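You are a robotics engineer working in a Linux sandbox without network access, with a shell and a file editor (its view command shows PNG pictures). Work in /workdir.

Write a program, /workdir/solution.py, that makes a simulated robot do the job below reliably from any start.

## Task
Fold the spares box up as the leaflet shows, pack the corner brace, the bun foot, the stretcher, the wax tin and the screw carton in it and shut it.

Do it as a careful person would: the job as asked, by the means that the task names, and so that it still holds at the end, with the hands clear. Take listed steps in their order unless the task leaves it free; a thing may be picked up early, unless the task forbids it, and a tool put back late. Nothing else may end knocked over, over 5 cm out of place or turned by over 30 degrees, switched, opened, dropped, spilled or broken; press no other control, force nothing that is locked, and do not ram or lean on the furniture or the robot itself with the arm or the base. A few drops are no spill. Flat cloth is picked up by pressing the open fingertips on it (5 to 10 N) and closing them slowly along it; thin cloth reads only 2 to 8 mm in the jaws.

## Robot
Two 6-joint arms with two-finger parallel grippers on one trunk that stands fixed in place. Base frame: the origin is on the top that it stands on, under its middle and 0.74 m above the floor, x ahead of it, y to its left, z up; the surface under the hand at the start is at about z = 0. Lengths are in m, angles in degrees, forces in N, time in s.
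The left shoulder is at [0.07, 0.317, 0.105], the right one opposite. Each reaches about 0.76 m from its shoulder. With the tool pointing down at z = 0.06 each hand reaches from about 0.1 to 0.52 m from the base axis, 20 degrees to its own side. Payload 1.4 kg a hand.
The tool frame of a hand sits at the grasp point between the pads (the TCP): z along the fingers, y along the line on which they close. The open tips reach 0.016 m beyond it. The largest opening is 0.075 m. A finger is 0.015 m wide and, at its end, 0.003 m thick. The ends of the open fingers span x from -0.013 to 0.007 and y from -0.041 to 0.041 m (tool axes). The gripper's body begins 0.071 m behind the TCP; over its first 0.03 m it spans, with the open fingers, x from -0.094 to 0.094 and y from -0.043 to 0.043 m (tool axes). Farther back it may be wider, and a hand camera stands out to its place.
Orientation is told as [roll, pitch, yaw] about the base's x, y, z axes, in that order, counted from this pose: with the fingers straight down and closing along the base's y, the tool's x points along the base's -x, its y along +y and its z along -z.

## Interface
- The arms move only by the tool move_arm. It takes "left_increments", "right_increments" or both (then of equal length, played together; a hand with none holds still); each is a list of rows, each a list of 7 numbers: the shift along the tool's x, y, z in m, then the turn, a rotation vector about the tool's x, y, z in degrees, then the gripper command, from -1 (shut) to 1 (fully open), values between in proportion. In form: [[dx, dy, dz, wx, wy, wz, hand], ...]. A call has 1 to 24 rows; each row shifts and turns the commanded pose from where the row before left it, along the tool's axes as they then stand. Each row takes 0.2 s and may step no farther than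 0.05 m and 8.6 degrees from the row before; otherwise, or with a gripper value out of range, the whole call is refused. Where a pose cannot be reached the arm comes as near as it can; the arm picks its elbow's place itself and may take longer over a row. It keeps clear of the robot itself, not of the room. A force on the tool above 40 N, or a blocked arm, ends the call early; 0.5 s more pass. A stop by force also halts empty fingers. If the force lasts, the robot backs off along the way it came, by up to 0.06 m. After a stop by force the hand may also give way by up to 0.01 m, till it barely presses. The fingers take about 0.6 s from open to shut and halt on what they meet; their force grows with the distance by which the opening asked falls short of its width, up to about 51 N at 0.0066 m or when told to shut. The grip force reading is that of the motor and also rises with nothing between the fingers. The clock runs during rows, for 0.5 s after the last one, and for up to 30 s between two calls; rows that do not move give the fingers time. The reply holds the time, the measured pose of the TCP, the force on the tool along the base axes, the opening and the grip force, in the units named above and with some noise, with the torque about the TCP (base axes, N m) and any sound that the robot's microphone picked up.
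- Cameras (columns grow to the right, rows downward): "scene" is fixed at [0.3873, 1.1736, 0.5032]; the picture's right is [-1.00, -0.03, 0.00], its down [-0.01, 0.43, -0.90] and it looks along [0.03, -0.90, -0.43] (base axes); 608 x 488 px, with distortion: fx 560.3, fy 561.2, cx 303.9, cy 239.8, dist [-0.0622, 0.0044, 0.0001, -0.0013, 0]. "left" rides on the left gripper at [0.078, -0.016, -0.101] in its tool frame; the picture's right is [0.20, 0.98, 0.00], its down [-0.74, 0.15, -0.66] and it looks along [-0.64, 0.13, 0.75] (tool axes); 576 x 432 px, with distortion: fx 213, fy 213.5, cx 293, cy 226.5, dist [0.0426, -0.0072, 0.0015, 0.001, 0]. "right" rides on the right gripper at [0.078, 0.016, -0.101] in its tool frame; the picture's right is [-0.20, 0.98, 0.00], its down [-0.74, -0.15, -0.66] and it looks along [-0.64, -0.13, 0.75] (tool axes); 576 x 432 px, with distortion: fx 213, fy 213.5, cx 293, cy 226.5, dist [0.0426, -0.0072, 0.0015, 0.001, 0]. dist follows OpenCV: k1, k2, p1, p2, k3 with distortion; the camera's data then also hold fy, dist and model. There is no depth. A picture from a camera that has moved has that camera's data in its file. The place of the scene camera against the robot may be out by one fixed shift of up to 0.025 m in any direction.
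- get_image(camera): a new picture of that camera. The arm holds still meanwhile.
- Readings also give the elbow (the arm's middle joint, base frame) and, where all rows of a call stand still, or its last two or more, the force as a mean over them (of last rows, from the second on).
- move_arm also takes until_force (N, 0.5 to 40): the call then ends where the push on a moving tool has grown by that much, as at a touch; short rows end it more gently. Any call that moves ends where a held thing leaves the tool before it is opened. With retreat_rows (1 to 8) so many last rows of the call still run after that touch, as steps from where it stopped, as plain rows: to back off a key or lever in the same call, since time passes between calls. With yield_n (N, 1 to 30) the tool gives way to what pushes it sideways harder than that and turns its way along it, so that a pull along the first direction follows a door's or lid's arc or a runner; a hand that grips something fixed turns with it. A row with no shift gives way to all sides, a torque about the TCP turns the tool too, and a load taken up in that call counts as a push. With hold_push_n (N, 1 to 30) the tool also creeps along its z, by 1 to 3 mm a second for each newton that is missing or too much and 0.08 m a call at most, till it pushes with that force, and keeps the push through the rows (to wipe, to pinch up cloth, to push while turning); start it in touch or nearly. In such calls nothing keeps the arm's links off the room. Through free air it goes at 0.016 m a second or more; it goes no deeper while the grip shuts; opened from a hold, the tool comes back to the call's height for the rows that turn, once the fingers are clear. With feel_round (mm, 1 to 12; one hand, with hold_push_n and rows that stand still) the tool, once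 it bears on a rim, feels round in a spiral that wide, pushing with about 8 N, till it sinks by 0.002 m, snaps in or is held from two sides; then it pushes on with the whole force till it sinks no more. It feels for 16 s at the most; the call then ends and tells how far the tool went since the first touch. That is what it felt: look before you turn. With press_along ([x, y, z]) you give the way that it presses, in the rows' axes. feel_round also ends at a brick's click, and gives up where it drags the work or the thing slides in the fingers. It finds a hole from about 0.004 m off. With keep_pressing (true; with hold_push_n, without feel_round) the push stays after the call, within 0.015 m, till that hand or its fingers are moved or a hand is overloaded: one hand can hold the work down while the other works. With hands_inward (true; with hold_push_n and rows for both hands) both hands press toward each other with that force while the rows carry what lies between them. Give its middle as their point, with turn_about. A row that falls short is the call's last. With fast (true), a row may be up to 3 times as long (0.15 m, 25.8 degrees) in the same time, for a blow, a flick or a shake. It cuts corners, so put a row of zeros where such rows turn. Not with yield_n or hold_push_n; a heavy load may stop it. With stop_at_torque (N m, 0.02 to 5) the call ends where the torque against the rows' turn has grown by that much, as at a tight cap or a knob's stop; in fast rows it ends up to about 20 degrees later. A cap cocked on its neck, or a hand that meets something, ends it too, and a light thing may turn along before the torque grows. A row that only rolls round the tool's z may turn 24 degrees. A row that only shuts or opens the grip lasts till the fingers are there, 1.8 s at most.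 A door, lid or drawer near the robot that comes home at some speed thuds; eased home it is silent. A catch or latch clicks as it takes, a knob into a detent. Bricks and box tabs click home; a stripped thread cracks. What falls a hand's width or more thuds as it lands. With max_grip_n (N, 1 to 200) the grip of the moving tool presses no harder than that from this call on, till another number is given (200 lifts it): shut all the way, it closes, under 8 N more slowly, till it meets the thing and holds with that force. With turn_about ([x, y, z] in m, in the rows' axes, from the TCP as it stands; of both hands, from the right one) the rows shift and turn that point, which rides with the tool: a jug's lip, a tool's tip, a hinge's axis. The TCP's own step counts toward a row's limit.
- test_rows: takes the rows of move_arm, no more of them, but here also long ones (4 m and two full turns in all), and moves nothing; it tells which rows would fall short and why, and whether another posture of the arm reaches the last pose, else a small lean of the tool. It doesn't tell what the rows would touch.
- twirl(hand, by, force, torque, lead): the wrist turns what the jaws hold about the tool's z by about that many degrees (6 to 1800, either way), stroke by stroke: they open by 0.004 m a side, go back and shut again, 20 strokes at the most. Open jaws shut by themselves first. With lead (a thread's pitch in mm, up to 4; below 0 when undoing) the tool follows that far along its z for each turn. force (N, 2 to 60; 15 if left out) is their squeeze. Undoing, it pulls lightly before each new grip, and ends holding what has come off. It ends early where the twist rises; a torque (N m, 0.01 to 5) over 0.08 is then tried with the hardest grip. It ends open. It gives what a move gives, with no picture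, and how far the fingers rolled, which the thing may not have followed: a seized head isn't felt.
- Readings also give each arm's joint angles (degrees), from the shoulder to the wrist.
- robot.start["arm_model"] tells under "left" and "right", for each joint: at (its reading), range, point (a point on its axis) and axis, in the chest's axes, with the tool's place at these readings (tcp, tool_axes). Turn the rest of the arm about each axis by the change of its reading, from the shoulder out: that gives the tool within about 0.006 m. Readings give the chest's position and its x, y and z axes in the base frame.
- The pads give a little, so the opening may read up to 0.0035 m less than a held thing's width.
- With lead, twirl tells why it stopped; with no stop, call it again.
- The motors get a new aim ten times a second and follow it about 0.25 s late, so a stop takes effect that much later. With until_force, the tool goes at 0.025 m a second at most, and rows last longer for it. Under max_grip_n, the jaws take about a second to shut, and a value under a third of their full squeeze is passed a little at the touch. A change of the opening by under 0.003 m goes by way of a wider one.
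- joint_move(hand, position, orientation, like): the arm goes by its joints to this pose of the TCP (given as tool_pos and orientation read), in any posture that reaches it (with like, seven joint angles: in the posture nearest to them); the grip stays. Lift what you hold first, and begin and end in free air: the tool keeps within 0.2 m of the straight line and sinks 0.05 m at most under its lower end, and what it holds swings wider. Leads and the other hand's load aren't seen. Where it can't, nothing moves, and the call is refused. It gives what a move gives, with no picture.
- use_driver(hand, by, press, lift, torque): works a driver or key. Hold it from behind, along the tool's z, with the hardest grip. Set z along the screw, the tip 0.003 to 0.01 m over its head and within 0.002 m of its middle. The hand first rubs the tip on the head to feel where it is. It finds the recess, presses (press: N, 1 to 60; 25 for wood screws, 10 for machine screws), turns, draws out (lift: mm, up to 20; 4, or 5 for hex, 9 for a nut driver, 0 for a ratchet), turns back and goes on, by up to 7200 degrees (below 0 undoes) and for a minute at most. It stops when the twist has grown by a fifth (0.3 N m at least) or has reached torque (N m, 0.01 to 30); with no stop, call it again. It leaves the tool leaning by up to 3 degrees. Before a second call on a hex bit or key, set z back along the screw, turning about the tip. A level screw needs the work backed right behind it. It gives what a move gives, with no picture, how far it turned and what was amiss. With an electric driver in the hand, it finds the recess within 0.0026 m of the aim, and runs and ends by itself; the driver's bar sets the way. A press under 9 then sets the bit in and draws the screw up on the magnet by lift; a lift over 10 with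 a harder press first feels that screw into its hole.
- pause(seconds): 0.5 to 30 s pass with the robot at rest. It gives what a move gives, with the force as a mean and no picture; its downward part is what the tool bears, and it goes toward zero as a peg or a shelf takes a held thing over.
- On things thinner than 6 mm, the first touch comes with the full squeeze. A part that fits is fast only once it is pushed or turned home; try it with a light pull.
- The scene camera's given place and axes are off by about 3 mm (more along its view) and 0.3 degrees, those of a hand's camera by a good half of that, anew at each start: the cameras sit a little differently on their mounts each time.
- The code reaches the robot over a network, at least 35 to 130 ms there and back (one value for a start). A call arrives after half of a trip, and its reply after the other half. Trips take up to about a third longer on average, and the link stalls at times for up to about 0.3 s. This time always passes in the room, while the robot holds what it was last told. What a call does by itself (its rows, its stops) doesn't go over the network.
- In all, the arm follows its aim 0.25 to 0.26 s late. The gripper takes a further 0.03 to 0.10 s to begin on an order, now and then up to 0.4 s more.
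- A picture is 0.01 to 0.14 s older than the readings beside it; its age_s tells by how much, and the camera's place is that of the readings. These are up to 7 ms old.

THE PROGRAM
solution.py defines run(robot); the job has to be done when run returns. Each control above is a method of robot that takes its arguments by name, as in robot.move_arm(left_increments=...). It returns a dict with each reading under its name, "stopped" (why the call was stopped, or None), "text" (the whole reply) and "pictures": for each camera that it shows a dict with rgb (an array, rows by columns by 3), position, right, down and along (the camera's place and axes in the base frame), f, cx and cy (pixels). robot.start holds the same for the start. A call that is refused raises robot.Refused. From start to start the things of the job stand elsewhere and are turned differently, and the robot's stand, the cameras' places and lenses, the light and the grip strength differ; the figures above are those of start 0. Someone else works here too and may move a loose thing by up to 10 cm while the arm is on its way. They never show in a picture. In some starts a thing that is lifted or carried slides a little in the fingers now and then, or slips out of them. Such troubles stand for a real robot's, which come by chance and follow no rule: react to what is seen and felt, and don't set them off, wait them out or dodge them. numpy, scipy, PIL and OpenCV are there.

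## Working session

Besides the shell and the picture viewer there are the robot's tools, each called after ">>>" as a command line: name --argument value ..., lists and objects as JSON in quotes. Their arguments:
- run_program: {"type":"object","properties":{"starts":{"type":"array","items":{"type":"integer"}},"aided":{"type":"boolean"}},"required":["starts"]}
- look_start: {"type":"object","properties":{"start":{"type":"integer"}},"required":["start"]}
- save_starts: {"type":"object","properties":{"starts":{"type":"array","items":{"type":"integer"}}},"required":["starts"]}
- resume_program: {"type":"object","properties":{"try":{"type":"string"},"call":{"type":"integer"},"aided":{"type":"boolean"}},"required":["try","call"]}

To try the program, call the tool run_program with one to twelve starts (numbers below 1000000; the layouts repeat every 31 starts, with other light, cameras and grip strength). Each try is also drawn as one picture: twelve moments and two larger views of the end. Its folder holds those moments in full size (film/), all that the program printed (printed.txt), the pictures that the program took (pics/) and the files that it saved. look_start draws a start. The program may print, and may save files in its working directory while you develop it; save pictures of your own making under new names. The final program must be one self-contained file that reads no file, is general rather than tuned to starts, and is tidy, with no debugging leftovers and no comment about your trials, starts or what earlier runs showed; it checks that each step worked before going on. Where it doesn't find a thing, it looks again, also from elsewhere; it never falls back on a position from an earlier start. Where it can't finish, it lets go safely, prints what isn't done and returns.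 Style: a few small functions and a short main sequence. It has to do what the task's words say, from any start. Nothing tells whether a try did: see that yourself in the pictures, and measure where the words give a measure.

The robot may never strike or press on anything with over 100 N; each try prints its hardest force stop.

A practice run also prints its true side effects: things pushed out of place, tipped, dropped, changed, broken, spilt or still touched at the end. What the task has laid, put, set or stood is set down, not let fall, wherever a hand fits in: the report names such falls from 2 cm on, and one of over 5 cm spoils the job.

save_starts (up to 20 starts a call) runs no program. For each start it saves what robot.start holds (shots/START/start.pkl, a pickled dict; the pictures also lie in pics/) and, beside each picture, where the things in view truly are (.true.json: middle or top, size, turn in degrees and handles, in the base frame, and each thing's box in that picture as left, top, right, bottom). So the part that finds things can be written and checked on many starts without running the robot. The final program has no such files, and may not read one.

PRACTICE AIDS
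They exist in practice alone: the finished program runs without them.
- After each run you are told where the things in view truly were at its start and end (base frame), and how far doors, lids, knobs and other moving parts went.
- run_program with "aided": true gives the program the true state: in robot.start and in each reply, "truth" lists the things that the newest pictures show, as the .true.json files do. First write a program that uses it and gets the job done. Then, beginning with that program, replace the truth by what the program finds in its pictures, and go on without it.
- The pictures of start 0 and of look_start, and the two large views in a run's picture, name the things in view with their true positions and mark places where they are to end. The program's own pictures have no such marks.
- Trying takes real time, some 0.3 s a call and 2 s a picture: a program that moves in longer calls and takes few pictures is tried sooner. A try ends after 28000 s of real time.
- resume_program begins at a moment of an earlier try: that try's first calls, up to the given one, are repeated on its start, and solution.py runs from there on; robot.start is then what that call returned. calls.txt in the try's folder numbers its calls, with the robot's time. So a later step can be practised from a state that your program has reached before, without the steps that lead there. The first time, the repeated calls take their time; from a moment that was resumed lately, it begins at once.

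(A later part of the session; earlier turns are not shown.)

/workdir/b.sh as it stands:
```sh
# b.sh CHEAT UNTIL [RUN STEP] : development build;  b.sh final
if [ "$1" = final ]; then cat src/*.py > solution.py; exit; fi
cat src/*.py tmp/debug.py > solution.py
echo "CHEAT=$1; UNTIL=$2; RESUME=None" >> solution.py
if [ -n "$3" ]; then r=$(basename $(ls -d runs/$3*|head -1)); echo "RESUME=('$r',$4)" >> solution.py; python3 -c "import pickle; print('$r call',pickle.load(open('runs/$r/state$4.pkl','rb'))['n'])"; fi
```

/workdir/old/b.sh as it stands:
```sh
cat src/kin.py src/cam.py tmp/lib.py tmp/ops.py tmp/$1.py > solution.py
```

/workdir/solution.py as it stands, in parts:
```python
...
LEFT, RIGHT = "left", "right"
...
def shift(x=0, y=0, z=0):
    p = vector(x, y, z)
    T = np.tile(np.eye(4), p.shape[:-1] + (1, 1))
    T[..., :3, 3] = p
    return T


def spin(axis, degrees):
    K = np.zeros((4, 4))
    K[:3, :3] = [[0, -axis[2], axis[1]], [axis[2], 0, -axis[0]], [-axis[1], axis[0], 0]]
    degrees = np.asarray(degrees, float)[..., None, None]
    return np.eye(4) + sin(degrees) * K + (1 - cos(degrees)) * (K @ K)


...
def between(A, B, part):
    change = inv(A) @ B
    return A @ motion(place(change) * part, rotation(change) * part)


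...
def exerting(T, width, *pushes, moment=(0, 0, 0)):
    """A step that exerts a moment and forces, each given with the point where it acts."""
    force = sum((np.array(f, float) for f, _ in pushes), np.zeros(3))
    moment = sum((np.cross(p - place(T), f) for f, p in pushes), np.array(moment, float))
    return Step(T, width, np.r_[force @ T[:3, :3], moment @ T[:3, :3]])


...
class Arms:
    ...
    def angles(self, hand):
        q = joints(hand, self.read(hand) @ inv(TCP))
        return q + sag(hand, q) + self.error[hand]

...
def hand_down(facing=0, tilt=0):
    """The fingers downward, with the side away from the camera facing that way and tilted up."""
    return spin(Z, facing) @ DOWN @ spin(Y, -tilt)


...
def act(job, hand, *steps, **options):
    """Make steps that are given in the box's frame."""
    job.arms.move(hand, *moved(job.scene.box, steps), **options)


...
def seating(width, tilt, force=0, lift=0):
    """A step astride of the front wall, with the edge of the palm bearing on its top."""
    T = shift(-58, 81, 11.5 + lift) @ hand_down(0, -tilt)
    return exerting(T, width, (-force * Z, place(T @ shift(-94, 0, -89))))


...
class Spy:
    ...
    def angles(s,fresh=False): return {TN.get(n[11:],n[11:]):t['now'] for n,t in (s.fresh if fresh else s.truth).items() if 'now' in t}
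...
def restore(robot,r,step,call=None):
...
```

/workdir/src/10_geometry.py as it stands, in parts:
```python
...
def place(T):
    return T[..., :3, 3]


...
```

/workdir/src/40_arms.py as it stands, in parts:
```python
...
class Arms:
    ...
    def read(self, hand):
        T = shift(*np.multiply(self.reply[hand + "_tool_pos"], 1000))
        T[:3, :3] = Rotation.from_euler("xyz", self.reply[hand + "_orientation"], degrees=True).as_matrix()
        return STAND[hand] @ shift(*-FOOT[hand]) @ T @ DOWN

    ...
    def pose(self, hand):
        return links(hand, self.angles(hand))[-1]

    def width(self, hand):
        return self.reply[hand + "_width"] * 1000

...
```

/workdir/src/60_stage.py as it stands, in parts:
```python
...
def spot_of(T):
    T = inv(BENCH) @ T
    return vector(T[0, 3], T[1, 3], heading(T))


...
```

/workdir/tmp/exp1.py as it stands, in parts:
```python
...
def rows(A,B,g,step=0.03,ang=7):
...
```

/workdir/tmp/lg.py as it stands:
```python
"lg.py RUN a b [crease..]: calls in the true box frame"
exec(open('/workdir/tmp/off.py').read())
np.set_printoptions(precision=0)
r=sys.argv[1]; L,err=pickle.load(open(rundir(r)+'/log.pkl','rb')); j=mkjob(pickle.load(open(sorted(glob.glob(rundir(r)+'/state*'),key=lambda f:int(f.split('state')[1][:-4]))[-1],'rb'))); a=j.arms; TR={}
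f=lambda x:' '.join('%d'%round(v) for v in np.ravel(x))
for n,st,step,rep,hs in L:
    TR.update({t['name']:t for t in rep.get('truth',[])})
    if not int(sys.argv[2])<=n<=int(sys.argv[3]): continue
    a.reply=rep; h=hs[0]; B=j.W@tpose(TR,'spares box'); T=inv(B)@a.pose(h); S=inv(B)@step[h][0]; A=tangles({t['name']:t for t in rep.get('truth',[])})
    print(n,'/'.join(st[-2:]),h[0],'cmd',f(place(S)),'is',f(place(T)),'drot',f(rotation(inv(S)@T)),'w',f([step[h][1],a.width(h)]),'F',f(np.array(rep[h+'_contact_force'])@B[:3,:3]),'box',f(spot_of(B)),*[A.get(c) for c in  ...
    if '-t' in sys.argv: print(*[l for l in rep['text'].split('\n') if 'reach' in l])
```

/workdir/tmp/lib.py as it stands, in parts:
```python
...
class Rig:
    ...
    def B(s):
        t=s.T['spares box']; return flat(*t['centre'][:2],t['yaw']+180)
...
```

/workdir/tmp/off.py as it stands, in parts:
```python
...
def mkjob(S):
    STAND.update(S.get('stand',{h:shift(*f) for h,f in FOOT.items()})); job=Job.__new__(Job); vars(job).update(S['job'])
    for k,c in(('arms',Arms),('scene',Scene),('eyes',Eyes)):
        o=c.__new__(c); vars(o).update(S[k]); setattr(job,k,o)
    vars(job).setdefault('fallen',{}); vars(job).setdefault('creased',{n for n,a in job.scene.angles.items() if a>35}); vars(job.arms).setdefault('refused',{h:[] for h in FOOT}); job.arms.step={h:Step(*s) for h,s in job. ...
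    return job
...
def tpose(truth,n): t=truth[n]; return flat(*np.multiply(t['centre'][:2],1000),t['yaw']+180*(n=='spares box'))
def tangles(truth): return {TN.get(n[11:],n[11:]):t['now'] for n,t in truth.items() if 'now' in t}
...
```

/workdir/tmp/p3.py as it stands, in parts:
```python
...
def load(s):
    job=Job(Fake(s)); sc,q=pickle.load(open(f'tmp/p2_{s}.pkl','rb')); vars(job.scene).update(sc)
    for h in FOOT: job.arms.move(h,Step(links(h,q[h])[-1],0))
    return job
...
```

```bash
cd /workdir && python3 tmp/lg.py 104.107 283 309 "front wall" "wall top" "inner wall" "left front ear" "right front ear" "left side" "right side"; python3 tmp/lg.py 104.109 240 273 "front wall" "wall top" "inner wall" "left front ear" "right front ear" "left side" "right side"
```

```text
283 pin r cmd 27 -246 0 is 27 -252 -3 drot -1 2 0 w 70 70 F 1 -2 24 box 272 195 2 -0.1 0.2 50.9 None 76.6 None 82.2
284 approach/travel l cmd -59 153 80 is -61 150 82 drot 1 0 0 w 70 70 F 0 -1 0 box 272 195 2 -0.1 0.2 50.9 None 76.6 None None
286  l cmd -56 156 30 is -55 156 33 drot 0 0 0 w 70 70 F 1 2 0 box 272 195 2 -0.1 0.2 50.9 77.8 76.6 None None
287  l cmd -55 74 85 is -53 122 70 drot 1 0 0 w 0 2 F -1 9 1 box 271 194 2 14.1 7.8 82.7 77.8 76.6 None 82.2
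288  l cmd -55 74 85 is -53 69 87 drot 1 0 0 w 0 2 F 0 5 7 box 271 194 2 90.9 -2.1 22.4 None 92.1 None 77.6
289  l cmd -55 59 74 is -55 44 69 drot 3 0 0 w 20 20 F 1 2 2 box 271 194 2 90.2 5.1 68.2 None 90.5 None 77.5
290  l cmd -55 36 68 is -56 30 61 drot 1 1 0 w 30 30 F 0 1 2 box 271 194 2 90.8 8.1 81.6 None 91.6 None 78.0
291  l cmd -55 37 63 is -57 35 56 drot 1 1 0 w 30 29 F 0 -3 6 box 271 194 2 89.3 8.1 90.9 None 89.4 None 79.0
292  l cmd -55 50 57 is -57 51 53 drot 0 1 0 w 0 0 F 1 -3 4 box 271 194 2 89.1 9.0 95.7 None 89.4 None 80.0
293  l cmd -57 50 57 is -55 50 52 drot 1 0 0 w 0 0 F 1 1 3 box 271 194 2 89.4 9.0 95.1 None 89.5 None 80.1
294  l cmd -57 76 72 is -57 69 63 drot 2 0 0 w 56 56 F 1 -2 2 box 271 194 2 88.9 9.1 98.0 89.4 89.4 None 80.5
295  l cmd -57 78 48 is -57 75 43 drot 1 0 -1 w 56 57 F -3 -7 3 box 271 194 2 88.4 8.8 98.4 89.2 89.2 None 80.7
296  l cmd -57 71 43 is -57 72 38 drot 0 0 0 w 44 45 F 0 -4 3 box 271 194 2 89.6 9.4 108.7 89.5 89.5 None 82.0
297  l cmd -57 70 37 is -57 74 36 drot -1 0 0 w 44 45 F -1 -4 8 box 271 194 2 89.6 12.7 112.0 89.5 89.5 None 82.8
298  l cmd -58 72 27 is -58 75 32 drot -1 0 0 w 40 41 F 0 -6 8 box 272 195 2 89.6 15.8 115.8 89.5 89.5 None 83.8
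299  l cmd -58 77 14 is -58 73 29 drot 0 0 -1 w 30 31 F 0 -3 9 box 272 195 2 89.7 19.7 119.3 89.6 89.6 None 84.8
300 seat_tabs l cmd -59 83 12 is -58 82 27 drot -1 0 0 w 0 8 F 0 0 4 box 272 195 2 90.6 56.3 122.9 90.0 90.0 None 87.6
301 seat_tabs l cmd -59 83 12 is -64 79 18 drot 1 1 2 w 10 11 F -1 2 34 box 272 195 2 89.8 69.8 107.7 89.6 89.6 None 88.3
302 seat_tabs l cmd -59 83 12 is -64 79 18 drot 1 1 2 w 10 11 F 0 1 34 box 272 195 2 89.8 69.9 107.7 89.6 89.6 None 88.3
303 seat_tabs l cmd -59 83 12 is -64 79 18 drot 1 1 2 w 0 10 F -3 1 34 box 272 195 2 89.9 69.5 109.1 89.6 89.6 None 88.3
304 seat_tabs l cmd -59 83 12 is -64 79 17 drot 1 1 1 w 10 11 F -2 0 33 box 272 195 2 89.5 89.3 91.2 89.6 89.6 None 89.2
305  l cmd -59 83 76 is -58 80 76 drot 0 0 0 w 40 40 F 0 0 0 box 272 195 2 89.4 87.2 92.0 89.6 89.6 None 89.2
306 park/travel r cmd 26 -252 20 is 27 -253 12 drot 0 1 0 w 70 70 F 1 0 0 box 272 195 2 89.4 87.2 92.0 89.6 89.6 None 89.2
307 park/travel r cmd 254 -368 281 is 255 -363 277 drot 0 1 -1 w 0 0 F 2 0 0 box 272 195 2 89.4 87.2 92.0 89.6 89.6 89.2 89.2
308 look_at/travel l cmd -29 -7 142 is -28 -8 143 drot 0 0 0 w 0 0 F 1 1 0 box 272 195 2 89.4 87.2 92.0 None 89.6 89.2 89.2
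240  l cmd -56 74 85 is -56 121 69 drot 1 0 0 w 0 2 F -1 10 2 box 278 179 -4 14.6 8.2 82.0 None 76.6 None 81.5
241  l cmd -56 73 85 is -55 68 86 drot 1 0 0 w 0 2 F 0 5 6 box 278 180 -4 91.1 -2.0 22.0 None 93.2 None 77.0
242  l cmd -56 59 74 is -57 44 69 drot 3 1 0 w 20 20 F 1 1 2 box 278 180 -4 87.9 5.3 69.0 None 89.0 None 77.0
243  l cmd -56 35 68 is -58 32 63 drot 1 1 0 w 30 31 F -1 2 5 box 278 180 -4 91.0 6.3 78.3 None 92.4 None 77.6
244  l cmd -56 36 63 is -59 38 59 drot 0 1 0 w 30 30 F 1 -4 9 box 278 180 -4 88.7 6.9 87.0 None 89.2 None 78.2
245  l cmd -56 50 57 is -58 52 55 drot -1 1 0 w 0 0 F 1 -2 5 box 278 180 -4 89.3 8.6 93.5 None 89.4 None 79.6
246  l cmd -58 50 57 is -57 50 53 drot 0 0 0 w 0 0 F 0 1 4 box 278 180 -4 89.5 8.6 93.6 None 89.6 None 79.8
247  l cmd -58 75 72 is -58 69 62 drot 2 0 0 w 56 56 F -1 -3 1 box 278 180 -4 89.1 9.1 99.6 89.4 89.4 None 80.7
248  l cmd -58 77 48 is -58 75 41 drot 0 0 0 w 56 57 F 0 -5 3 box 278 180 -4 89.0 9.0 100.6 89.4 89.4 None 80.9
249  l cmd -58 71 43 is -58 72 40 drot 0 0 0 w 44 44 F 2 -3 6 box 278 180 -4 89.6 9.6 106.7 89.5 89.5 None 81.6
250  l cmd -58 70 37 is -58 73 38 drot -1 0 0 w 44 44 F -1 -4 8 box 278 180 -4 89.6 13.1 110.4 89.5 89.5 None 82.6
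251  l cmd -58 72 27 is -58 75 33 drot -1 0 0 w 40 40 F -1 -5 7 box 278 180 -4 89.6 16.5 115.4 89.5 89.5 None 83.9
252  l cmd -57 79 14 is -59 71 30 drot 0 0 -1 w 30 30 F 1 0 0 box 277 178 -4 89.5 21.1 118.5 89.5 89.6 None 85.3
253 interrupted r cmd 30 -244 0 is 32 -249 -2 drot 0 1 0 w 70 70 F 0 -1 23 box 278 178 -4 89.6 20.3 118.9 89.6 89.6 None 85.3
254 seat_tabs l cmd -59 84 12 is -60 82 25 drot 0 0 0 w 0 8 F 0 -1 6 box 278 178 -4 90.6 56.9 122.4 90.0 90.0 None 87.6
255 seat_tabs l cmd -59 84 12 is -68 78 19 drot 2 2 2 w 10 10 F -2 0 35 box 278 178 -4 89.8 69.9 107.7 89.6 89.6 None 88.3
256 seat_tabs l cmd -59 84 12 is -68 78 19 drot 2 2 2 w 10 10 F -3 1 35 box 278 178 -4 89.8 69.9 107.6 89.6 89.6 None 88.3
257 seat_tabs l cmd -59 84 12 is -68 78 19 drot 2 2 2 w 0 9 F -4 -2 35 box 278 178 -4 89.8 69.6 108.8 89.6 89.6 None 88.3
258 seat_tabs l cmd -59 84 12 is -68 78 20 drot 2 2 2 w 10 10 F -2 -1 35 box 278 178 -4 89.8 69.6 108.9 89.6 89.6 None 88.3
259 seat_tabs l cmd -59 84 12 is -65 82 22 drot -1 2 0 w 0 9 F 4 0 7 box 278 178 -4 90.2 70.0 110.1 89.8 89.8 None 88.4
260 seat_tabs l cmd -59 84 12 is -70 78 20 drot 2 2 2 w 10 10 F -2 0 36 box 278 178 -4 89.8 70.0 107.8 89.6 89.6 None 88.3
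261 seat_tabs l cmd -59 84 12 is -70 78 20 drot 2 2 2 w 10 10 F -2 1 36 box 278 178 -4 89.8 70.0 107.8 89.6 89.6 None 88.3
262 seat_tabs l cmd -59 84 12 is -70 78 20 drot 2 2 2 w 0 9 F -2 0 36 box 278 178 -4 89.8 69.7 108.5 89.6 89.6 None 88.3
263 seat_tabs l cmd -59 84 12 is -70 78 21 drot 2 3 1 w 10 10 F -2 -1 37 box 278 178 -4 89.8 69.7 108.8 89.6 89.6 None 88.3
264 seat_tabs l cmd -59 84 12 is -67 82 23 drot -1 3 0 w 0 9 F 4 -1 6 box 278 178 -4 90.2 70.0 110.1 89.8 89.8 None 88.4
265 seat_tabs l cmd -64 81 12 is -72 77 18 drot 1 1 1 w 10 10 F -3 -1 35 box 282 180 -5 89.8 69.8 108.1 89.6 89.6 None 88.3
266 seat_tabs l cmd -64 81 12 is -72 77 18 drot 1 1 1 w 10 10 F -3 -2 36 box 282 180 -5 89.8 69.8 108.1 89.6 89.6 None 88.3
267 seat_tabs l cmd -64 81 12 is -72 78 18 drot 1 1 2 w 0 9 F -3 -2 34 box 282 180 -5 89.9 71.1 109.0 89.6 89.6 None 88.4
268 seat_tabs l cmd -64 81 12 is -73 78 17 drot 1 2 1 w 10 10 F -2 -1 35 box 282 180 -5 90.3 89.4 90.7 89.8 90.4 None 89.2
269  l cmd -64 81 76 is -64 84 72 drot -1 0 0 w 40 40 F 0 -1 -1 box 282 180 -5 89.4 88.2 91.0 None 89.6 None 89.2
270 park/travel r cmd 32 -248 20 is 34 -252 12 drot 0 1 0 w 70 70 F 1 0 0 box 282 178 -5 89.4 88.2 91.0 None 89.6 None 89.2
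271 park/travel r cmd 275 -330 289 is 274 -329 289 drot 0 1 -1 w 0 0 F 0 0 0 box 282 178 -5 89.4 88.2 91.0 89.6 89.6 89.2 89.2
272 look_at/travel l cmd -45 9 141 is -44 11 137 drot 0 0 0 w 0 0 F 0 0 0 box 282 178 -5 89.4 88.2 91.0 89.6 89.6 89.2 89.2
```

```bash
cd /workdir && cat > tmp/seat.py <<'E'
exec(open('/workdir/tmp/off.py').read())
f=lambda x:' '.join('%d'%round(v) for v in np.ravel(x))
for d in sorted(sum((glob.glob(f'/workdir/runs/{int(r):03d}_*') for r in sys.argv[1:]),[])):
    try: L,err=pickle.load(open(d+'/log.pkl','rb')); j=mkjob(pickle.load(open(d+'/state9.pkl','rb')))
    except Exception as e: continue
    a=j.arms; TR={}; rows=[]
    for n,st,step,rep,hs in L:
        TR.update({t['name']:t for t in rep.get('truth',[])})
        if 'seat_tabs' not in st or hs!=['left']: continue
        a.reply=rep; B=j.W@tpose(TR,'spares box'); T=inv(B)@a.pose('left'); A=tangles(TR)
        rows.append((n,place(T),a.width('left'),np.array(rep.get('left_mean force',rep['left_contact_force']))@B[:3,:3],A['wall top'],A['inner wall'],rep['text'].count('click'),rep['left_finger_force'],spot_of(B)))
    if not rows: continue
    k=[i for i,r in enumerate(rows) if r[6]]
    r=rows[1] if len(rows)>1 else rows[0]
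    print(d[-11:].split('runs/')[-1],'clicks at',k,'first w%.1f ff%.0f'%(rows[0][2],rows[0][7]),'| pos',f(r[1]),'w%.1f'%r[2],'F',f(r[3]),'top %.1f in %.1f ff%.0f'%(r[4],r[5],r[7]),'spot',f(r[8]))
E
python3 tmp/seat.py 98 99 100 101 102 104
```

```text
/098_start0 clicks at [9] first w8.1 ff48 | pos -67 78 17 w10.7 F -1 1 33 top 69.9 in 107.5 ff3 spot 266 203 -3
098_start11 clicks at [19] first w8.1 ff50 | pos -66 77 17 w10.7 F 0 0 34 top 70.0 in 107.6 ff2 spot 257 204 0
098_start13 clicks at [4] first w8.0 ff50 | pos -65 79 13 w10.1 F -3 0 31 top 69.6 in 108.7 ff4 spot 265 209 0
098_start14 clicks at [4] first w8.3 ff33 | pos -66 77 19 w10.4 F -2 -2 34 top 69.6 in 108.9 ff5 spot 277 199 0
098_start15 clicks at [4] first w8.2 ff38 | pos -64 80 17 w10.3 F -2 -2 33 top 69.6 in 108.8 ff4 spot 266 196 1
/098_start2 clicks at [1] first w8.2 ff45 | pos -65 81 14 w9.8 F -1 -1 31 top 81.9 in 98.5 ff4 spot 258 203 0
098_start25 clicks at [4] first w8.3 ff39 | pos -67 80 15 w10.6 F -1 0 31 top 69.6 in 108.4 ff4 spot 262 205 0
098_start26 clicks at [4] first w8.1 ff56 | pos -68 79 11 w10.5 F 0 1 30 top 69.7 in 108.2 ff3 spot 273 197 0
098_start30 clicks at [1] first w8.1 ff44 | pos -69 80 17 w10.0 F -1 -1 33 top 87.9 in 92.6 ff2 spot 277 185 -2
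/098_start8 clicks at [1] first w8.1 ff58 | pos -68 78 16 w10.0 F -1 -1 32 top 87.0 in 93.5 ff3 spot 293 181 -1
100_start32 clicks at [4] first w8.1 ff37 | pos -64 79 13 w10.4 F -1 -1 30 top 69.6 in 108.8 ff4 spot 269 194 3
100_start35 clicks at [4] first w8.4 ff38 | pos -66 78 16 w10.6 F -1 0 33 top 69.8 in 108.0 ff4 spot 275 202 0
100_start37 clicks at [1] first w8.4 ff42 | pos -72 79 13 w10.6 F -1 -1 33 top 89.3 in 91.2 ff3 spot 291 221 7
100_start40 clicks at [4] first w8.3 ff46 | pos -66 78 19 w10.6 F -1 0 34 top 70.0 in 107.6 ff3 spot 272 201 1
100_start41 clicks at [4] first w8.3 ff46 | pos -67 78 14 w10.6 F -1 1 33 top 69.8 in 108.0 ff2 spot 281 177 -6
100_start43 clicks at [4] first w8.3 ff42 | pos -66 78 16 w10.6 F -3 -1 32 top 69.9 in 107.5 ff3 spot 274 194 1
100_start48 clicks at [4] first w8.2 ff43 | pos -66 78 14 w10.3 F -2 -1 31 top 69.6 in 108.7 ff4 spot 266 200 1
100_start49 clicks at [4] first w8.2 ff47 | pos -67 78 16 w10.6 F -2 -1 34 top 69.8 in 107.9 ff3 spot 281 197 0
100_start53 clicks at [4] first w8.3 ff37 | pos -65 79 14 w10.6 F -1 0 31 top 69.7 in 108.1 ff3 spot 265 201 0
100_start55 clicks at [4] first w8.1 ff56 | pos -66 78 13 w10.2 F -1 0 31 top 69.2 in 108.9 ff1 spot 265 206 -1
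101_start13 clicks at [9] first w8.0 ff44 | pos -64 79 14 w10.6 F -2 0 32 top 69.9 in 107.9 ff3 spot 273 210 2
101_start15 clicks at [4] first w8.2 ff38 | pos -66 80 17 w10.3 F -2 -2 33 top 69.6 in 108.7 ff4 spot 263 197 1
101_start19 clicks at [4] first w8.2 ff39 | pos -69 79 17 w10.9 F -2 0 33 top 69.9 in 107.4 ff3 spot 267 206 2
101_start20 clicks at [4] first w8.3 ff49 | pos -70 78 15 w10.9 F -2 -1 33 top 69.8 in 108.2 ff3 spot 275 205 3
101_start21 clicks at [4] first w8.1 ff50 | pos -67 80 12 w10.6 F -1 0 32 top 69.8 in 108.0 ff2 spot 274 192 -1
101_start23 clicks at [9] first w8.1 ff47 | pos -65 78 14 w11.0 F -3 -1 31 top 70.0 in 107.1 ff4 spot 270 214 2
101_start27 clicks at [9] first w8.1 ff55 | pos -68 77 15 w10.6 F -1 0 34 top 69.9 in 107.5 ff3 spot 266 199 -5
101_start28 clicks at [1] first w8.0 ff59 | pos -69 78 17 w9.9 F 0 1 33 top 87.2 in 93.3 ff3 spot 278 201 -3
101_start29 clicks at [1] first w8.1 ff35 | pos -65 79 12 w10.7 F -1 0 32 top 87.5 in 93.0 ff1 spot 275 183 -3
101_start35 clicks at [4] first w8.1 ff53 | pos -66 78 13 w10.6 F -2 -1 32 top 69.8 in 107.8 ff4 spot 272 200 -1
101_start53 clicks at [4] first w8.2 ff49 | pos -68 78 15 w10.2 F -2 -1 31 top 69.6 in 108.7 ff4 spot 272 192 -3
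101_start55 clicks at [4] first w8.1 ff49 | pos -65 77 14 w10.2 F -2 0 31 top 69.7 in 108.3 ff3 spot 263 202 1
102_start16 clicks at [4] first w8.2 ff46 | pos -69 78 18 w10.5 F -1 0 34 top 69.9 in 107.5 ff3 spot 267 175 -5
102_start22 clicks at [4] first w8.4 ff42 | pos -70 77 13 w10.6 F -1 1 32 top 69.8 in 108.0 ff2 spot 273 207 -2
102_start23 clicks at [4] first w8.3 ff44 | pos -69 77 14 w10.8 F -2 -1 32 top 70.1 in 107.4 ff4 spot 269 205 1
102_start24 clicks at [9] first w8.1 ff42 | pos -65 77 15 w10.7 F -2 -1 31 top 70.3 in 106.9 ff4 spot 271 183 -2
102_start26 clicks at [4] first w8.4 ff37 | pos -67 80 11 w10.9 F -1 1 30 top 69.8 in 107.7 ff2 spot 273 201 0
/102_start3 clicks at [4] first w8.2 ff54 | pos -69 78 20 w10.7 F -2 -1 35 top 69.9 in 107.6 ff4 spot 301 180 3
102_start30 clicks at [4] first w8.1 ff43 | pos -66 80 19 w10.8 F -2 0 35 top 69.9 in 107.7 ff3 spot 263 203 2
/102_start4 clicks at [1] first w8.4 ff54 | pos -68 77 11 w11.1 F -1 0 32 top 87.5 in 93.0 ff1 spot 298 172 -6
/102_start5 clicks at [4] first w8.1 ff44 | pos -66 78 15 w10.6 F -2 -1 32 top 70.0 in 107.5 ff4 spot 271 199 -2
/102_start7 clicks at [4] first w7.9 ff57 | pos -66 81 15 w10.6 F 0 1 31 top 69.9 in 107.6 ff3 spot 290 193 -1
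04_start107 clicks at [4] first w8.2 ff51 | pos -64 79 18 w10.7 F -1 1 34 top 69.8 in 107.7 ff3 spot 272 195 2
04_start109 clicks at [14] first w8.1 ff50 | pos -68 78 19 w10.4 F -2 -1 35 top 69.9 in 107.7 ff3 spot 278 178 -4
```

```bash
cd /workdir && cat x.sh; ls tmp/x*.py; cat tmp/x5.py | head -30; cat tmp/ed.py; grep -n "max_grip\|grip=" old/* -r 2>/dev/null | head
```

```text
sh b.sh 1 None; cat tmp/$1.py >> solution.py
tmp/x1.py
tmp/x2.py
tmp/x3.py
tmp/x4.py
tmp/x5.py
tmp/x6.py
import random as _r
class Dropped(Exception): pass
def run(robot):
    job=restore(robot,'098_start25',9)
    attempt(job,lock_front); pickle.dump(state(job),open('state10.pkl','wb')); print('locked',SPY.n)
    old=set_down; rng=np.random.default_rng(int(time.time()))
    def drop(job,name,hand,grasp,target):
        p=place(inv(job.scene.box)@target)
        if abs(p[0])>100 or abs(p[1])>85: return old(job,name,hand,grasp,target)
        at={'corner brace':(30,70),'bun foot':(-30,72),'stretcher':(30,-30),'wax tin':(-92,0),'screw carton':(-70,-92)}[name]
        T=job.scene.box@shift(at[0]-p[0],at[1]-p[1],15)@inv(job.scene.box)@target@grasp.grip
        travel(job,hand,lifted(T),0,cargo=apply(inv(grasp.grip),along_outline(footprint(name),15)[0]))
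        job.arms.set_jaws(hand,75); robot.pause(seconds=2); raise Dropped
    globals()['set_down']=drop
    for name in SPARES:
        try: attempt(job,pack,name)
        except Dropped: pass
        park(job,RIGHT)
        for k in range(2): look_at(job,LEFT,place(SPY.pose(name)),200)
        t=SPY.truth[name]; job.scene.places[name]=SPY.pose(name); print('\n',name,SPY.n,place(inv(job.scene.box)@SPY.pose(name)),t)
def sub(f,a,b):
    f=[g for g in __import__('glob').glob('/workdir/src/*.py')+__import__('glob').glob('/workdir/tmp/*.py') if g.endswith(f+'.py')][0]
    s=open(f).read(); assert a in s,(f,a); open(f,'w').write(s.replace(a,b))
def redef(f,text):
    "replace the top-level def/class that text begins with"
    import re
    f=[g for g in __import__('glob').glob('/workdir/src/*.py') if g.endswith(f+'.py')][0]; s=open(f).read()
    for part in re.split(r'\n\n\n(?=def |class )',text.strip('\n')):
        name=re.match(r'(def|class) \w+',part)[0]; m=re.search(r'^'+name+r'\b.*?(?=\n\n\n|\n?\Z)',s,re.S|re.M)
        if m: s=s[:m.start()]+part+s[m.end():]; end=m.start()+len(part)
        else: s=s[:end]+'\n\n\n'+part+s[end:]; end+=len(part)+3
    open(f,'w').write(s)
```

```bash
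cd /workdir && cat > tmp/x7.py <<'E'

def S(tag): 
    a=JOB.arms; A=SPY.angles(1); B=SPY.pose('spares box')
    print(tag,place(inv(B)@a.pose(LEFT)),'w%.1f ff%.0f'%(a.width(LEFT),a.reply['left_finger_force']),np.array(a.reply['left_contact_force'])@B[:3,:3],[A.get(n) for n in('front wall','wall top','inner wall')])
def run(robot):
    job=restore(robot,'104_start109',9,253)
    job.arms.heard=''
    act(job, LEFT, seating(0, 12), rows=7, hold=8); S('sq')
    act(job, LEFT, seating(0, 12), hold=4, grip=6); S('light')
    act(job, LEFT, seating(0, 18), seating(0, 25, 5), rows=7); S('tilt')
    act(job, LEFT, seating(0, 25, 18), rows=5,hold=3); S('18')
    act(job, LEFT, seating(0, 25, 32), rows=5,hold=3); S('32')
E
sh b.sh 0 None; cat tmp/x7.py >> solution.py
```

```text
(no output)
```

>>> resume_program --try "104_start109" --call 253 --aided true

```text
start 109: the program ran to its end; ended at 647 s after 5 calls; force stops 0; side effects: spares front is still touched; spares inner is still touched; spares lid is still touched; spares roll is still touched; picture: runs/105_start109/film.png
truly, at the start (base frame, m): spares box middle [0.327, 0.323, 0.002], turned 136.0 degrees; corner brace middle [0.432, 0.62, 0.016], turned 57.0 degrees; spares box inside top [0.326, 0.322, 0.003], turned 136.0 degrees; bun foot middle [0.573, 0.447, 0.014], turned -69.0 degrees; stretcher middle [0.664, 0.566, 0.011], turned 175.0 degrees; wax tin middle [0.131, -0.165, 0.011], turned 68.0 degrees; screw carton middle [0.336, -0.186, 0.013], turned 56.0 degrees; spares box right side middle [0.236, 0.412, 0.002], turned to 0.0 degrees (shut 90.0, open 0.0); spares box right front ear middle [0.313, 0.49, 0.002], turned to -0.0 degrees (shut 90.0, open 0.0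); spares box right back ear middle [0.16, 0.333, 0.002], turned to 0.0 degrees (shut 90.0, open 0.0); tape measure middle [0.198, -0.071, 0.019], turned -49.0 degrees; spares box front wall middle [0.404, 0.401, 0.002], turned to -0.0 degrees (shut 90.0, open 0.0); spares box wall top middle [0.424, 0.422, 0.002], turned to -0.0 degrees (shut 90.0, open 0.0); spares box right lid wing middle [0.091, 0.249, 0.002], turned to 0.0 degrees (shut 90.0, open 0.0); spares box inner wall middle [0.444, 0.442, 0.002], turned to -0.0 degrees (shut 90.0, open 0.0); spares box back wall middle [0.25, 0.244, 0.002], turned to -0.0 degrees (shut 90.0, open 0.0)
truly, at the end (base frame, m): spares box middle [0.345, 0.267, 0.002], turned 132.0 degrees; corner brace middle [0.432, 0.62, 0.016], turned 57.0 degrees; spares box inside top [0.344, 0.266, 0.003], turned 132.0 degrees; bun foot middle [0.573, 0.447, 0.014], turned -69.0 degrees; stretcher middle [0.664, 0.566, 0.011], turned 175.0 degrees; wax tin middle [0.131, -0.165, 0.011], turned 68.0 degrees; spares box right front ear middle [0.356, 0.375, 0.028], turned to 90.0 degrees (shut 90.0, open 0.0); spares box lid middle [0.187, 0.123, 0.001], turned to 0.0 degrees (shut 90.0, open 0.0); spares box inner wall middle [0.402, 0.319, 0.03], turned to 109.6 degrees (shut 90.0, open 0.0); spares box wall top middle [0.405, 0.321, 0.054], turned to 68.6 degrees (shut 90.0, open 0.0); spares box front wall middle [0.408, 0.324, 0.027], turned to 90.5 degrees (shut 90.0, open 0.0); spares box lid flap middle [0.112, 0.056, 0.002], turned to 0.2 degrees (shut 90.0, open 0.0); spares box left lid wing middle [0.262, 0.035, 0.002], turned to 0.2 degrees (shut 90.0, open 0.0); spares box right side middle [0.277, 0.343, 0.027], turned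 to 88.3 degrees (shut 90.0, open 0.0); spares box back wall middle [0.264, 0.194, 0.002], turned to -0.0 degrees (shut 90.0, open 0.0); tape measure middle [0.198, -0.071, 0.019], turned -49.0 degrees
truly, parts that move: spares box right side turns from 90 (shut) to 0 (open) degrees: 0 at the start, 0 to 140.5 on the way, 88.3 at the end; spares box right front ear turns from 90 (shut) to 0 (open) degrees: -0 at the start, -12.6 to 136.2 on the way, 90 at the end; spares box right back ear turns from 90 (shut) to 0 (open) degrees: 0 at the start, -12.5 to 167.7 on the way, 90 at the end; spares box front wall turns from 90 (shut) to 0 (open) degrees: -0 at the start, -0.8 to 91.1 on the way, 90.5 at the end; spares box wall top turns from 90 (shut) to 0 (open) degrees: -0 at the start, -2 to 68.6 on the way, 68.6 at the end; spares box right lid wing turns from 90 (shut) to 0 (open) degrees: 0 at the start, 0 to 0.2 on the way, 0.2 at the end; spares box inner wall turns from 90 (shut) to 0 (open) degrees: -0 at the start, -0 to 123.2 on the way, 109.6 at the end; spares box back wall turns from 90 (shut) to 0 (open) degrees: -0 at the start, -2.7 to 6.4 on the way, -0 at the end
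sq [-60.  78.  30.] w8.1 ff50 [-1.  3. -0.] [90.6, 55.6, 123.2]
light [-60.  78.  30.] w9.9 ff8 [-0.  3.  1.] [90.5, 55.6, 120.6]
tilt [-62.  78.  30.] w9.9 ff9 [1. 3. 7.] [90.5, 56.0, 120.6]
18 [-64.  77.  26.] w10.4 ff6 [ 3.  3. 18.] [90.5, 57.6, 119.3]
32 [-65.  76.  21.] w10.7 ff6 [ 2.  4. 30.] [90.5, 68.6, 109.6]
```

```bash
cd /workdir && cat > tmp/x7h.py <<'E'

def S(tag): 
    a=JOB.arms; A=SPY.angles(1); B=SPY.pose('spares box'); T=inv(B)@a.pose(LEFT); an=[A.get(n) for n in('front wall','wall top','inner wall')]
    print(tag,place(T),'lean%.1f w%.1f ff%.0f'%(np.degrees(np.arcsin(T[1,2])),a.width(LEFT),a.reply['left_finger_force']),np.array(a.reply['left_contact_force'])@B[:3,:3],an,round(sum(x or 0 for x in an),1))
E
cat > tmp/x7.py <<'E'
def run(robot):
    job=restore(robot,'104_start109',9,253)
    job.arms.heard=''
    act(job, LEFT, seating(0, 12), rows=7, hold=8); S('sq')
    act(job, LEFT, seating(10.5, 18), seating(10.5, 25, 5), seating(10.5, 25, 32), rows=7, hold=5); S('bear')
    act(job, LEFT, seating(0, 25, 32), hold=10); S('sq32')
    act(job, LEFT, seating(0, 25, 15), rows=4,hold=4); S('sq15')
    act(job, LEFT, seating(0, 25, 0), rows=4,hold=4); S('sq0')
    act(job, LEFT, seating(0, 25, 32), rows=5,hold=4); S('sq32')
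    act(job, LEFT, seating(9.5, 25, 32), hold=10); S('rel')
E
sh b.sh 0 None; cat tmp/x7h.py tmp/x7.py >> solution.py
```

```text
(no output)
```

>>> resume_program --try "104_start109" --call 253 --aided true

```text
start 109: the program ran to its end; ended at 657 s after 8 calls; force stops 0; side effects: spares front is still touched; spares inner is still touched; spares lid is still touched; spares roll is still touched; picture: runs/106_start109/film.png
truly, at the start (base frame, m): spares box middle [0.327, 0.323, 0.002], turned 136.0 degrees; corner brace middle [0.432, 0.62, 0.016], turned 57.0 degrees; spares box inside top [0.326, 0.322, 0.003], turned 136.0 degrees; bun foot middle [0.573, 0.447, 0.014], turned -69.0 degrees; stretcher middle [0.664, 0.566, 0.011], turned 175.0 degrees; wax tin middle [0.131, -0.165, 0.011], turned 68.0 degrees; screw carton middle [0.336, -0.186, 0.013], turned 56.0 degrees; spares box right side middle [0.236, 0.412, 0.002], turned to 0.0 degrees (shut 90.0, open 0.0); spares box right front ear middle [0.313, 0.49, 0.002], turned to -0.0 degrees (shut 90.0, open 0.0); spares box right back ear middle [0.16, 0.333, 0.002], turned to 0.0 degrees (shut 90.0, open 0.0); tape measure middle [0.198, -0.071, 0.019], turned -49.0 degrees; spares box front wall middle [0.404, 0.401, 0.002], turned to -0.0 degrees (shut 90.0, open 0.0); spares box wall top middle [0.424, 0.422, 0.002], turned to -0.0 degrees (shut 90.0, open 0.0); spares box right lid wing middle [0.091, 0.249, 0.002], turned to 0.0 degrees (shut 90.0, open 0.0); spares box inner wall middle [0.444, 0.442, 0.002], turned to -0.0 degrees (shut 90.0, open 0.0); spares box back wall middle [0.25, 0.244, 0.002], turned to -0.0 degrees (shut 90.0, open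 0.0)
truly, at the end (base frame, m): spares box middle [0.345, 0.267, 0.002], turned 132.0 degrees; corner brace middle [0.432, 0.62, 0.016], turned 57.0 degrees; spares box inside top [0.344, 0.266, 0.003], turned 132.0 degrees; bun foot middle [0.573, 0.447, 0.014], turned -69.0 degrees; stretcher middle [0.664, 0.566, 0.011], turned 175.0 degrees; wax tin middle [0.131, -0.165, 0.011], turned 68.0 degrees; screw carton middle [0.336, -0.186, 0.013], turned 56.0 degrees; spares box right front ear middle [0.356, 0.375, 0.027], turned to 90.4 degrees (shut 90.0, open 0.0); spares box lid middle [0.186, 0.123, 0.001], turned to 0.0 degrees (shut 90.0, open 0.0); spares box inner wall middle [0.402, 0.319, 0.027], turned to 89.1 degrees (shut 90.0, open 0.0); spares box front wall middle [0.408, 0.323, 0.027], turned to 90.5 degrees (shut 90.0, open 0.0); spares box wall top middle [0.405, 0.321, 0.052], turned to 90.5 degrees (shut 90.0, open 0.0); spares box lid flap middle [0.112, 0.056, 0.002], turned to 0.2 degrees (shut 90.0, open 0.0); spares box left lid wing middle [0.262, 0.035, 0.002], turned to 0.2 degrees (shut 90.0, open 0.0); spares box right side middle [0.277, 0.343, 0.027], turned to 89.3 degrees (shut 90.0, open 0.0); spares box back wall middle [0.264, 0.194, 0.002], turned to -0.0 degrees (shut 90.0, open 0.0)
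truly, parts that move: spares box right side turns from 90 (shut) to 0 (open) degrees: 0 at the start, 0 to 89.3 on the way, 89.3 at the end; spares box right front ear turns from 90 (shut) to 0 (open) degrees: -0 at the start, -0 to 90.4 on the way, 90.4 at the end; spares box right back ear turns from 90 (shut) to 0 (open) degrees: 0 at the start, 0 to 0 on the way, 0 at the end; spares box front wall turns from 90 (shut) to 0 (open) degrees: -0 at the start, -0 to 90.6 on the way, 90.5 at the end; spares box wall top turns from 90 (shut) to 0 (open) degrees: -0 at the start, -0 to 90.5 on the way, 90.5 at the end; spares box right lid wing turns from 90 (shut) to 0 (open) degrees: 0 at the start, 0 to 0 on the way, 0 at the end; spares box inner wall turns from 90 (shut) to 0 (open) degrees: -0 at the start, -0 to 123.2 on the way, 89.1 at the end; spares box back wall turns from 90 (shut) to 0 (open) degrees: -0 at the start, -0.4 to 0.5 on the way, -0 at the end
sq [-60.  78.  30.] lean-0.2 w8.1 ff50 [-0.  3. -0.] [90.6, 55.5, 123.2] 269.3
!255 ['heard: click, click']
bear [-66.  75.  18.] lean0.3 w11.7 ff6 [-1.  5. 29.] [90.5, 83.3, 95.8] 269.6
sq32 [-66.  76.  18.] lean0.7 w9.4 ff50 [-1.  4. 30.] [90.3, 85.3, 95.2] 270.8
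sq15 [-63.  79.  22.] lean0.6 w9.1 ff50 [-3.  3. 13.] [89.9, 85.3, 95.2] 270.4
sq0 [-63.  79.  25.] lean0.4 w8.6 ff50 [-1.  2.  0.] [89.7, 85.1, 95.4] 270.2
sq32 [-66.  76.  18.] lean0.0 w8.6 ff50 [ 3.  8. 30.] [90.5, 85.6, 94.9] 271.0
rel [-66.  75.  16.] lean-0.0 w10.4 ff2 [-1.  6. 29.] [90.5, 90.5, 89.1] 270.1
```

```bash
cd /workdir && cat >> tmp/x7h.py <<'E'
def hard(robot):
    job=restore(robot,'104_start109',9,253); a=job.arms; a.command[LEFT]=between(a.read(LEFT),a.command[LEFT],.07); a.heard=''
    return job
E
sed -i "s/job=restore(robot,'104_start109',9,253)/job=hard(robot)/" tmp/x7.py
sh b.sh 0 None; cat tmp/x7h.py tmp/x7.py >> solution.py
```

```text
(no output)
```

>>> resume_program --try "104_start109" --call 253 --aided true

```text
start 109: the program ran to its end; ended at 656 s after 8 calls; force stops 0; side effects: spares front is still touched; spares inner is still touched; spares lid is still touched; spares roll is still touched; picture: runs/107_start109/film.png
truly, at the start (base frame, m): spares box middle [0.327, 0.323, 0.002], turned 136.0 degrees; corner brace middle [0.432, 0.62, 0.016], turned 57.0 degrees; spares box inside top [0.326, 0.322, 0.003], turned 136.0 degrees; bun foot middle [0.573, 0.447, 0.014], turned -69.0 degrees; stretcher middle [0.664, 0.566, 0.011], turned 175.0 degrees; wax tin middle [0.131, -0.165, 0.011], turned 68.0 degrees; screw carton middle [0.336, -0.186, 0.013], turned 56.0 degrees; spares box right side middle [0.236, 0.412, 0.002], turned to 0.0 degrees (shut 90.0, open 0.0); spares box right front ear middle [0.313, 0.49, 0.002], turned to -0.0 degrees (shut 90.0, open 0.0); spares box right back ear middle [0.16, 0.333, 0.002], turned to 0.0 degrees (shut 90.0, open 0.0); tape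 measure middle [0.198, -0.071, 0.019], turned -49.0 degrees; spares box front wall middle [0.404, 0.401, 0.002], turned to -0.0 degrees (shut 90.0, open 0.0); spares box wall top middle [0.424, 0.422, 0.002], turned to -0.0 degrees (shut 90.0, open 0.0); spares box right lid wing middle [0.091, 0.249, 0.002], turned to 0.0 degrees (shut 90.0, open 0.0); spares box inner wall middle [0.444, 0.442, 0.002], turned to -0.0 degrees (shut 90.0, open 0.0); spares box back wall middle [0.25, 0.244, 0.002], turned to -0.0 degrees (shut 90.0, open 0.0)
truly, at the end (base frame, m): spares box middle [0.346, 0.267, 0.002], turned 132.0 degrees; corner brace middle [0.432, 0.62, 0.016], turned 57.0 degrees; spares box inside top [0.345, 0.266, 0.004], turned 132.0 degrees; bun foot middle [0.573, 0.447, 0.014], turned -69.0 degrees; stretcher middle [0.664, 0.566, 0.011], turned 175.0 degrees; wax tin middle [0.131, -0.165, 0.011], turned 68.0 degrees; screw carton middle [0.336, -0.186, 0.013], turned 56.0 degrees; spares box right front ear middle [0.358, 0.375, 0.027], turned to 89.6 degrees (shut 90.0, open 0.0); spares box lid middle [0.187, 0.124, 0.001], turned to 1.5 degrees (shut 90.0, open 0.0); spares box inner wall middle [0.404, 0.319, 0.028], turned to 91.3 degrees (shut 90.0, open 0.0); spares box front wall middle [0.409, 0.324, 0.027], turned to 89.5 degrees (shut 90.0, open 0.0); spares box wall top middle [0.406, 0.322, 0.053], turned to 89.2 degrees (shut 90.0, open 0.0); spares box lid flap middle [0.113, 0.057, 0.002], turned to 0.2 degrees (shut 90.0, open 0.0); spares box left lid wing middle [0.263, 0.035, 0.002], turned to 0.2 degrees (shut 90.0, open 0.0); spares box right side middle [0.278, 0.343, 0.028], turned to 89.2 degrees (shut 90.0, open 0.0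); spares box back wall middle [0.264, 0.194, 0.002], turned to -2.0 degrees (shut 90.0, open 0.0)
truly, parts that move: spares box right side turns from 90 (shut) to 0 (open) degrees: 0 at the start, 0 to 89.2 on the way, 89.2 at the end; spares box right front ear turns from 90 (shut) to 0 (open) degrees: -0 at the start, -0 to 90 on the way, 89.6 at the end; spares box right back ear turns from 90 (shut) to 0 (open) degrees: 0 at the start, 0 to 0 on the way, 0 at the end; spares box front wall turns from 90 (shut) to 0 (open) degrees: -0 at the start, -0 to 90.6 on the way, 89.5 at the end; spares box wall top turns from 90 (shut) to 0 (open) degrees: -0 at the start, -0 to 89.2 on the way, 89.2 at the end; spares box right lid wing turns from 90 (shut) to 0 (open) degrees: 0 at the start, 0 to 0 on the way, 0 at the end; spares box inner wall turns from 90 (shut) to 0 (open) degrees: -0 at the start, -0 to 122.3 on the way, 91.3 at the end; spares box back wall turns from 90 (shut) to 0 (open) degrees: -0 at the start, -2.6 to -0 on the way, -2 at the end
sq [-60.  82.  26.] lean0.3 w8.1 ff47 [ 0. -1.  5.] [90.6, 57.0, 122.3] 269.9
bear [-68.  78.  19.] lean-2.2 w10.7 ff3 [-2. -1. 35.] [89.7, 70.0, 107.4] 267.1
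sq32 [-68.  78.  19.] lean-2.1 w9.6 ff42 [-3. -2. 35.] [89.8, 69.8, 108.4] 268.0
sq15 [-66.  80.  24.] lean-1.1 w9.4 ff41 [-2. -1. 22.] [89.8, 69.6, 108.8] 268.2
sq0 [-65.  81.  25.] lean-0.8 w8.8 ff38 [-2. -1.  7.] [89.9, 70.4, 109.7] 270.0
sq32 [-68.  79.  19.] lean-1.5 w8.6 ff37 [-3. -2. 34.] [89.9, 70.5, 109.5] 269.9
!261 ['heard: click, click']
rel [-68.  78.  19.] lean-1.5 w9.6 ff5 [-3. -1. 35.] [89.5, 89.2, 91.3] 270.0
```

```bash
cd /workdir && cat > tmp/x7.py <<'E'
def seating(width, tilt, force=0, lift=0):
    T = shift(-58, 81, 11.5 + lift) @ spin(X, force / 10) @ hand_down(0, -tilt)
    return exerting(T, width, (-force * Z, place(T @ shift(-94, 0, -89))))
def run(robot):
    job=hard(robot)
    act(job, LEFT, seating(0, 12), rows=7, hold=8); S('sq')
    act(job, LEFT, seating(10.5, 18), seating(10.5, 25, 5), seating(10.5, 25, 32), rows=7, hold=5); S('bear')
    act(job, LEFT, seating(0, 25, 32), hold=10); S('sq32')
    act(job, LEFT, seating(0, 25, -4), rows=6,hold=2); S('sq0')
    act(job, LEFT, seating(0, 25, 32), rows=6,hold=2); S('sq32')
    act(job, LEFT, seating(9.5, 25, 32), hold=10); S('rel')
E
sh b.sh 0 None; cat tmp/x7h.py tmp/x7.py >> solution.py
```

```text
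(no output)
```

>>> resume_program --try "104_start109" --call 253 --aided true

```text
start 109: the program ran to its end; ended at 654 s after 7 calls; force stops 0; side effects: spares front is still touched; spares inner is still touched; spares lid is still touched; spares roll is still touched; picture: runs/108_start109/film.png
truly, at the start (base frame, m): spares box middle [0.327, 0.323, 0.002], turned 136.0 degrees; corner brace middle [0.432, 0.62, 0.016], turned 57.0 degrees; spares box inside top [0.326, 0.322, 0.003], turned 136.0 degrees; bun foot middle [0.573, 0.447, 0.014], turned -69.0 degrees; stretcher middle [0.664, 0.566, 0.011], turned 175.0 degrees; wax tin middle [0.131, -0.165, 0.011], turned 68.0 degrees; screw carton middle [0.336, -0.186, 0.013], turned 56.0 degrees; spares box right side middle [0.236, 0.412, 0.002], turned to 0.0 degrees (shut 90.0, open 0.0); spares box right front ear middle [0.313, 0.49, 0.002], turned to -0.0 degrees (shut 90.0, open 0.0); spares box right back ear middle [0.16, 0.333, 0.002], turned to 0.0 degrees (shut 90.0, open 0.0); tape measure middle [0.198, -0.071, 0.019], turned -49.0 degrees; spares box front wall middle [0.404, 0.401, 0.002], turned to -0.0 degrees (shut 90.0, open 0.0); spares box wall top middle [0.424, 0.422, 0.002], turned to -0.0 degrees (shut 90.0, open 0.0); spares box right lid wing middle [0.091, 0.249, 0.002], turned to 0.0 degrees (shut 90.0, open 0.0); spares box inner wall middle [0.444, 0.442, 0.002], turned to -0.0 degrees (shut 90.0, open 0.0); spares box back wall middle [0.25, 0.244, 0.002], turned to -0.0 degrees (shut 90.0, open 0.0)
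truly, at the end (base frame, m): spares box middle [0.348, 0.266, 0.002], turned 132.0 degrees; corner brace middle [0.432, 0.62, 0.016], turned 57.0 degrees; spares box inside top [0.347, 0.265, 0.003], turned 132.0 degrees; bun foot middle [0.573, 0.447, 0.014], turned -69.0 degrees; stretcher middle [0.664, 0.566, 0.011], turned 175.0 degrees; wax tin middle [0.131, -0.165, 0.011], turned 68.0 degrees; screw carton middle [0.336, -0.186, 0.013], turned 56.0 degrees; spares box right front ear middle [0.36, 0.374, 0.027], turned to 89.6 degrees (shut 90.0, open 0.0); spares box lid middle [0.188, 0.124, 0.001], turned to 0.0 degrees (shut 90.0, open 0.0); spares box inner wall middle [0.406, 0.317, 0.027], turned to 88.3 degrees (shut 90.0, open 0.0); spares box front wall middle [0.411, 0.322, 0.027], turned to 90.0 degrees (shut 90.0, open 0.0); spares box wall top middle [0.408, 0.319, 0.052], turned to 92.3 degrees (shut 90.0, open 0.0); spares box lid flap middle [0.113, 0.057, 0.002], turned to 0.2 degrees (shut 90.0, open 0.0); spares box left lid wing middle [0.263, 0.034, 0.002], turned to 0.2 degrees (shut 90.0, open 0.0); spares box right side middle [0.28, 0.342, 0.027], turned to 89.5 degrees (shut 90.0, open 0.0); spares box back wall middle [0.266, 0.193, 0.002], turned to -0.1 degrees (shut 90.0, open 0.0)
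truly, parts that move: spares box right side turns from 90 (shut) to 0 (open) degrees: 0 at the start, 0 to 89.5 on the way, 89.5 at the end; spares box right front ear turns from 90 (shut) to 0 (open) degrees: -0 at the start, -0 to 90 on the way, 89.6 at the end; spares box right back ear turns from 90 (shut) to 0 (open) degrees: 0 at the start, 0 to 0 on the way, 0 at the end; spares box front wall turns from 90 (shut) to 0 (open) degrees: -0 at the start, -0 to 90.6 on the way, 90 at the end; spares box wall top turns from 90 (shut) to 0 (open) degrees: -0 at the start, -0 to 92.3 on the way, 92.3 at the end; spares box right lid wing turns from 90 (shut) to 0 (open) degrees: 0 at the start, 0 to 0 on the way, 0 at the end; spares box inner wall turns from 90 (shut) to 0 (open) degrees: -0 at the start, -0 to 122.4 on the way, 88.3 at the end; spares box back wall turns from 90 (shut) to 0 (open) degrees: -0 at the start, -1.8 to -0 on the way, -0.1 at the end
sq [-60.  82.  26.] lean0.3 w8.1 ff50 [ 0. -1.  5.] [90.6, 56.9, 122.4] 269.9
bear [-68.  78.  18.] lean0.4 w10.4 ff3 [-2.  1. 36.] [89.8, 69.7, 108.3] 267.8
sq32 [-68.  78.  18.] lean0.5 w8.6 ff49 [-3.  0. 36.] [90.1, 70.6, 109.5] 270.2
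sq0 [-65.  81.  24.] lean-0.6 w8.6 ff50 [-5. -5.  1.] [90.0, 68.8, 111.2] 270.0
sq32 [-68.  79.  18.] lean0.6 w8.6 ff50 [ 1.  1. 36.] [90.5, 70.5, 109.6] 270.6
!260 ['heard: click, click']
rel [-68.  79.  17.] lean1.5 w9.9 ff4 [-1. -1. 34.] [90.0, 92.3, 88.3] 270.6
```

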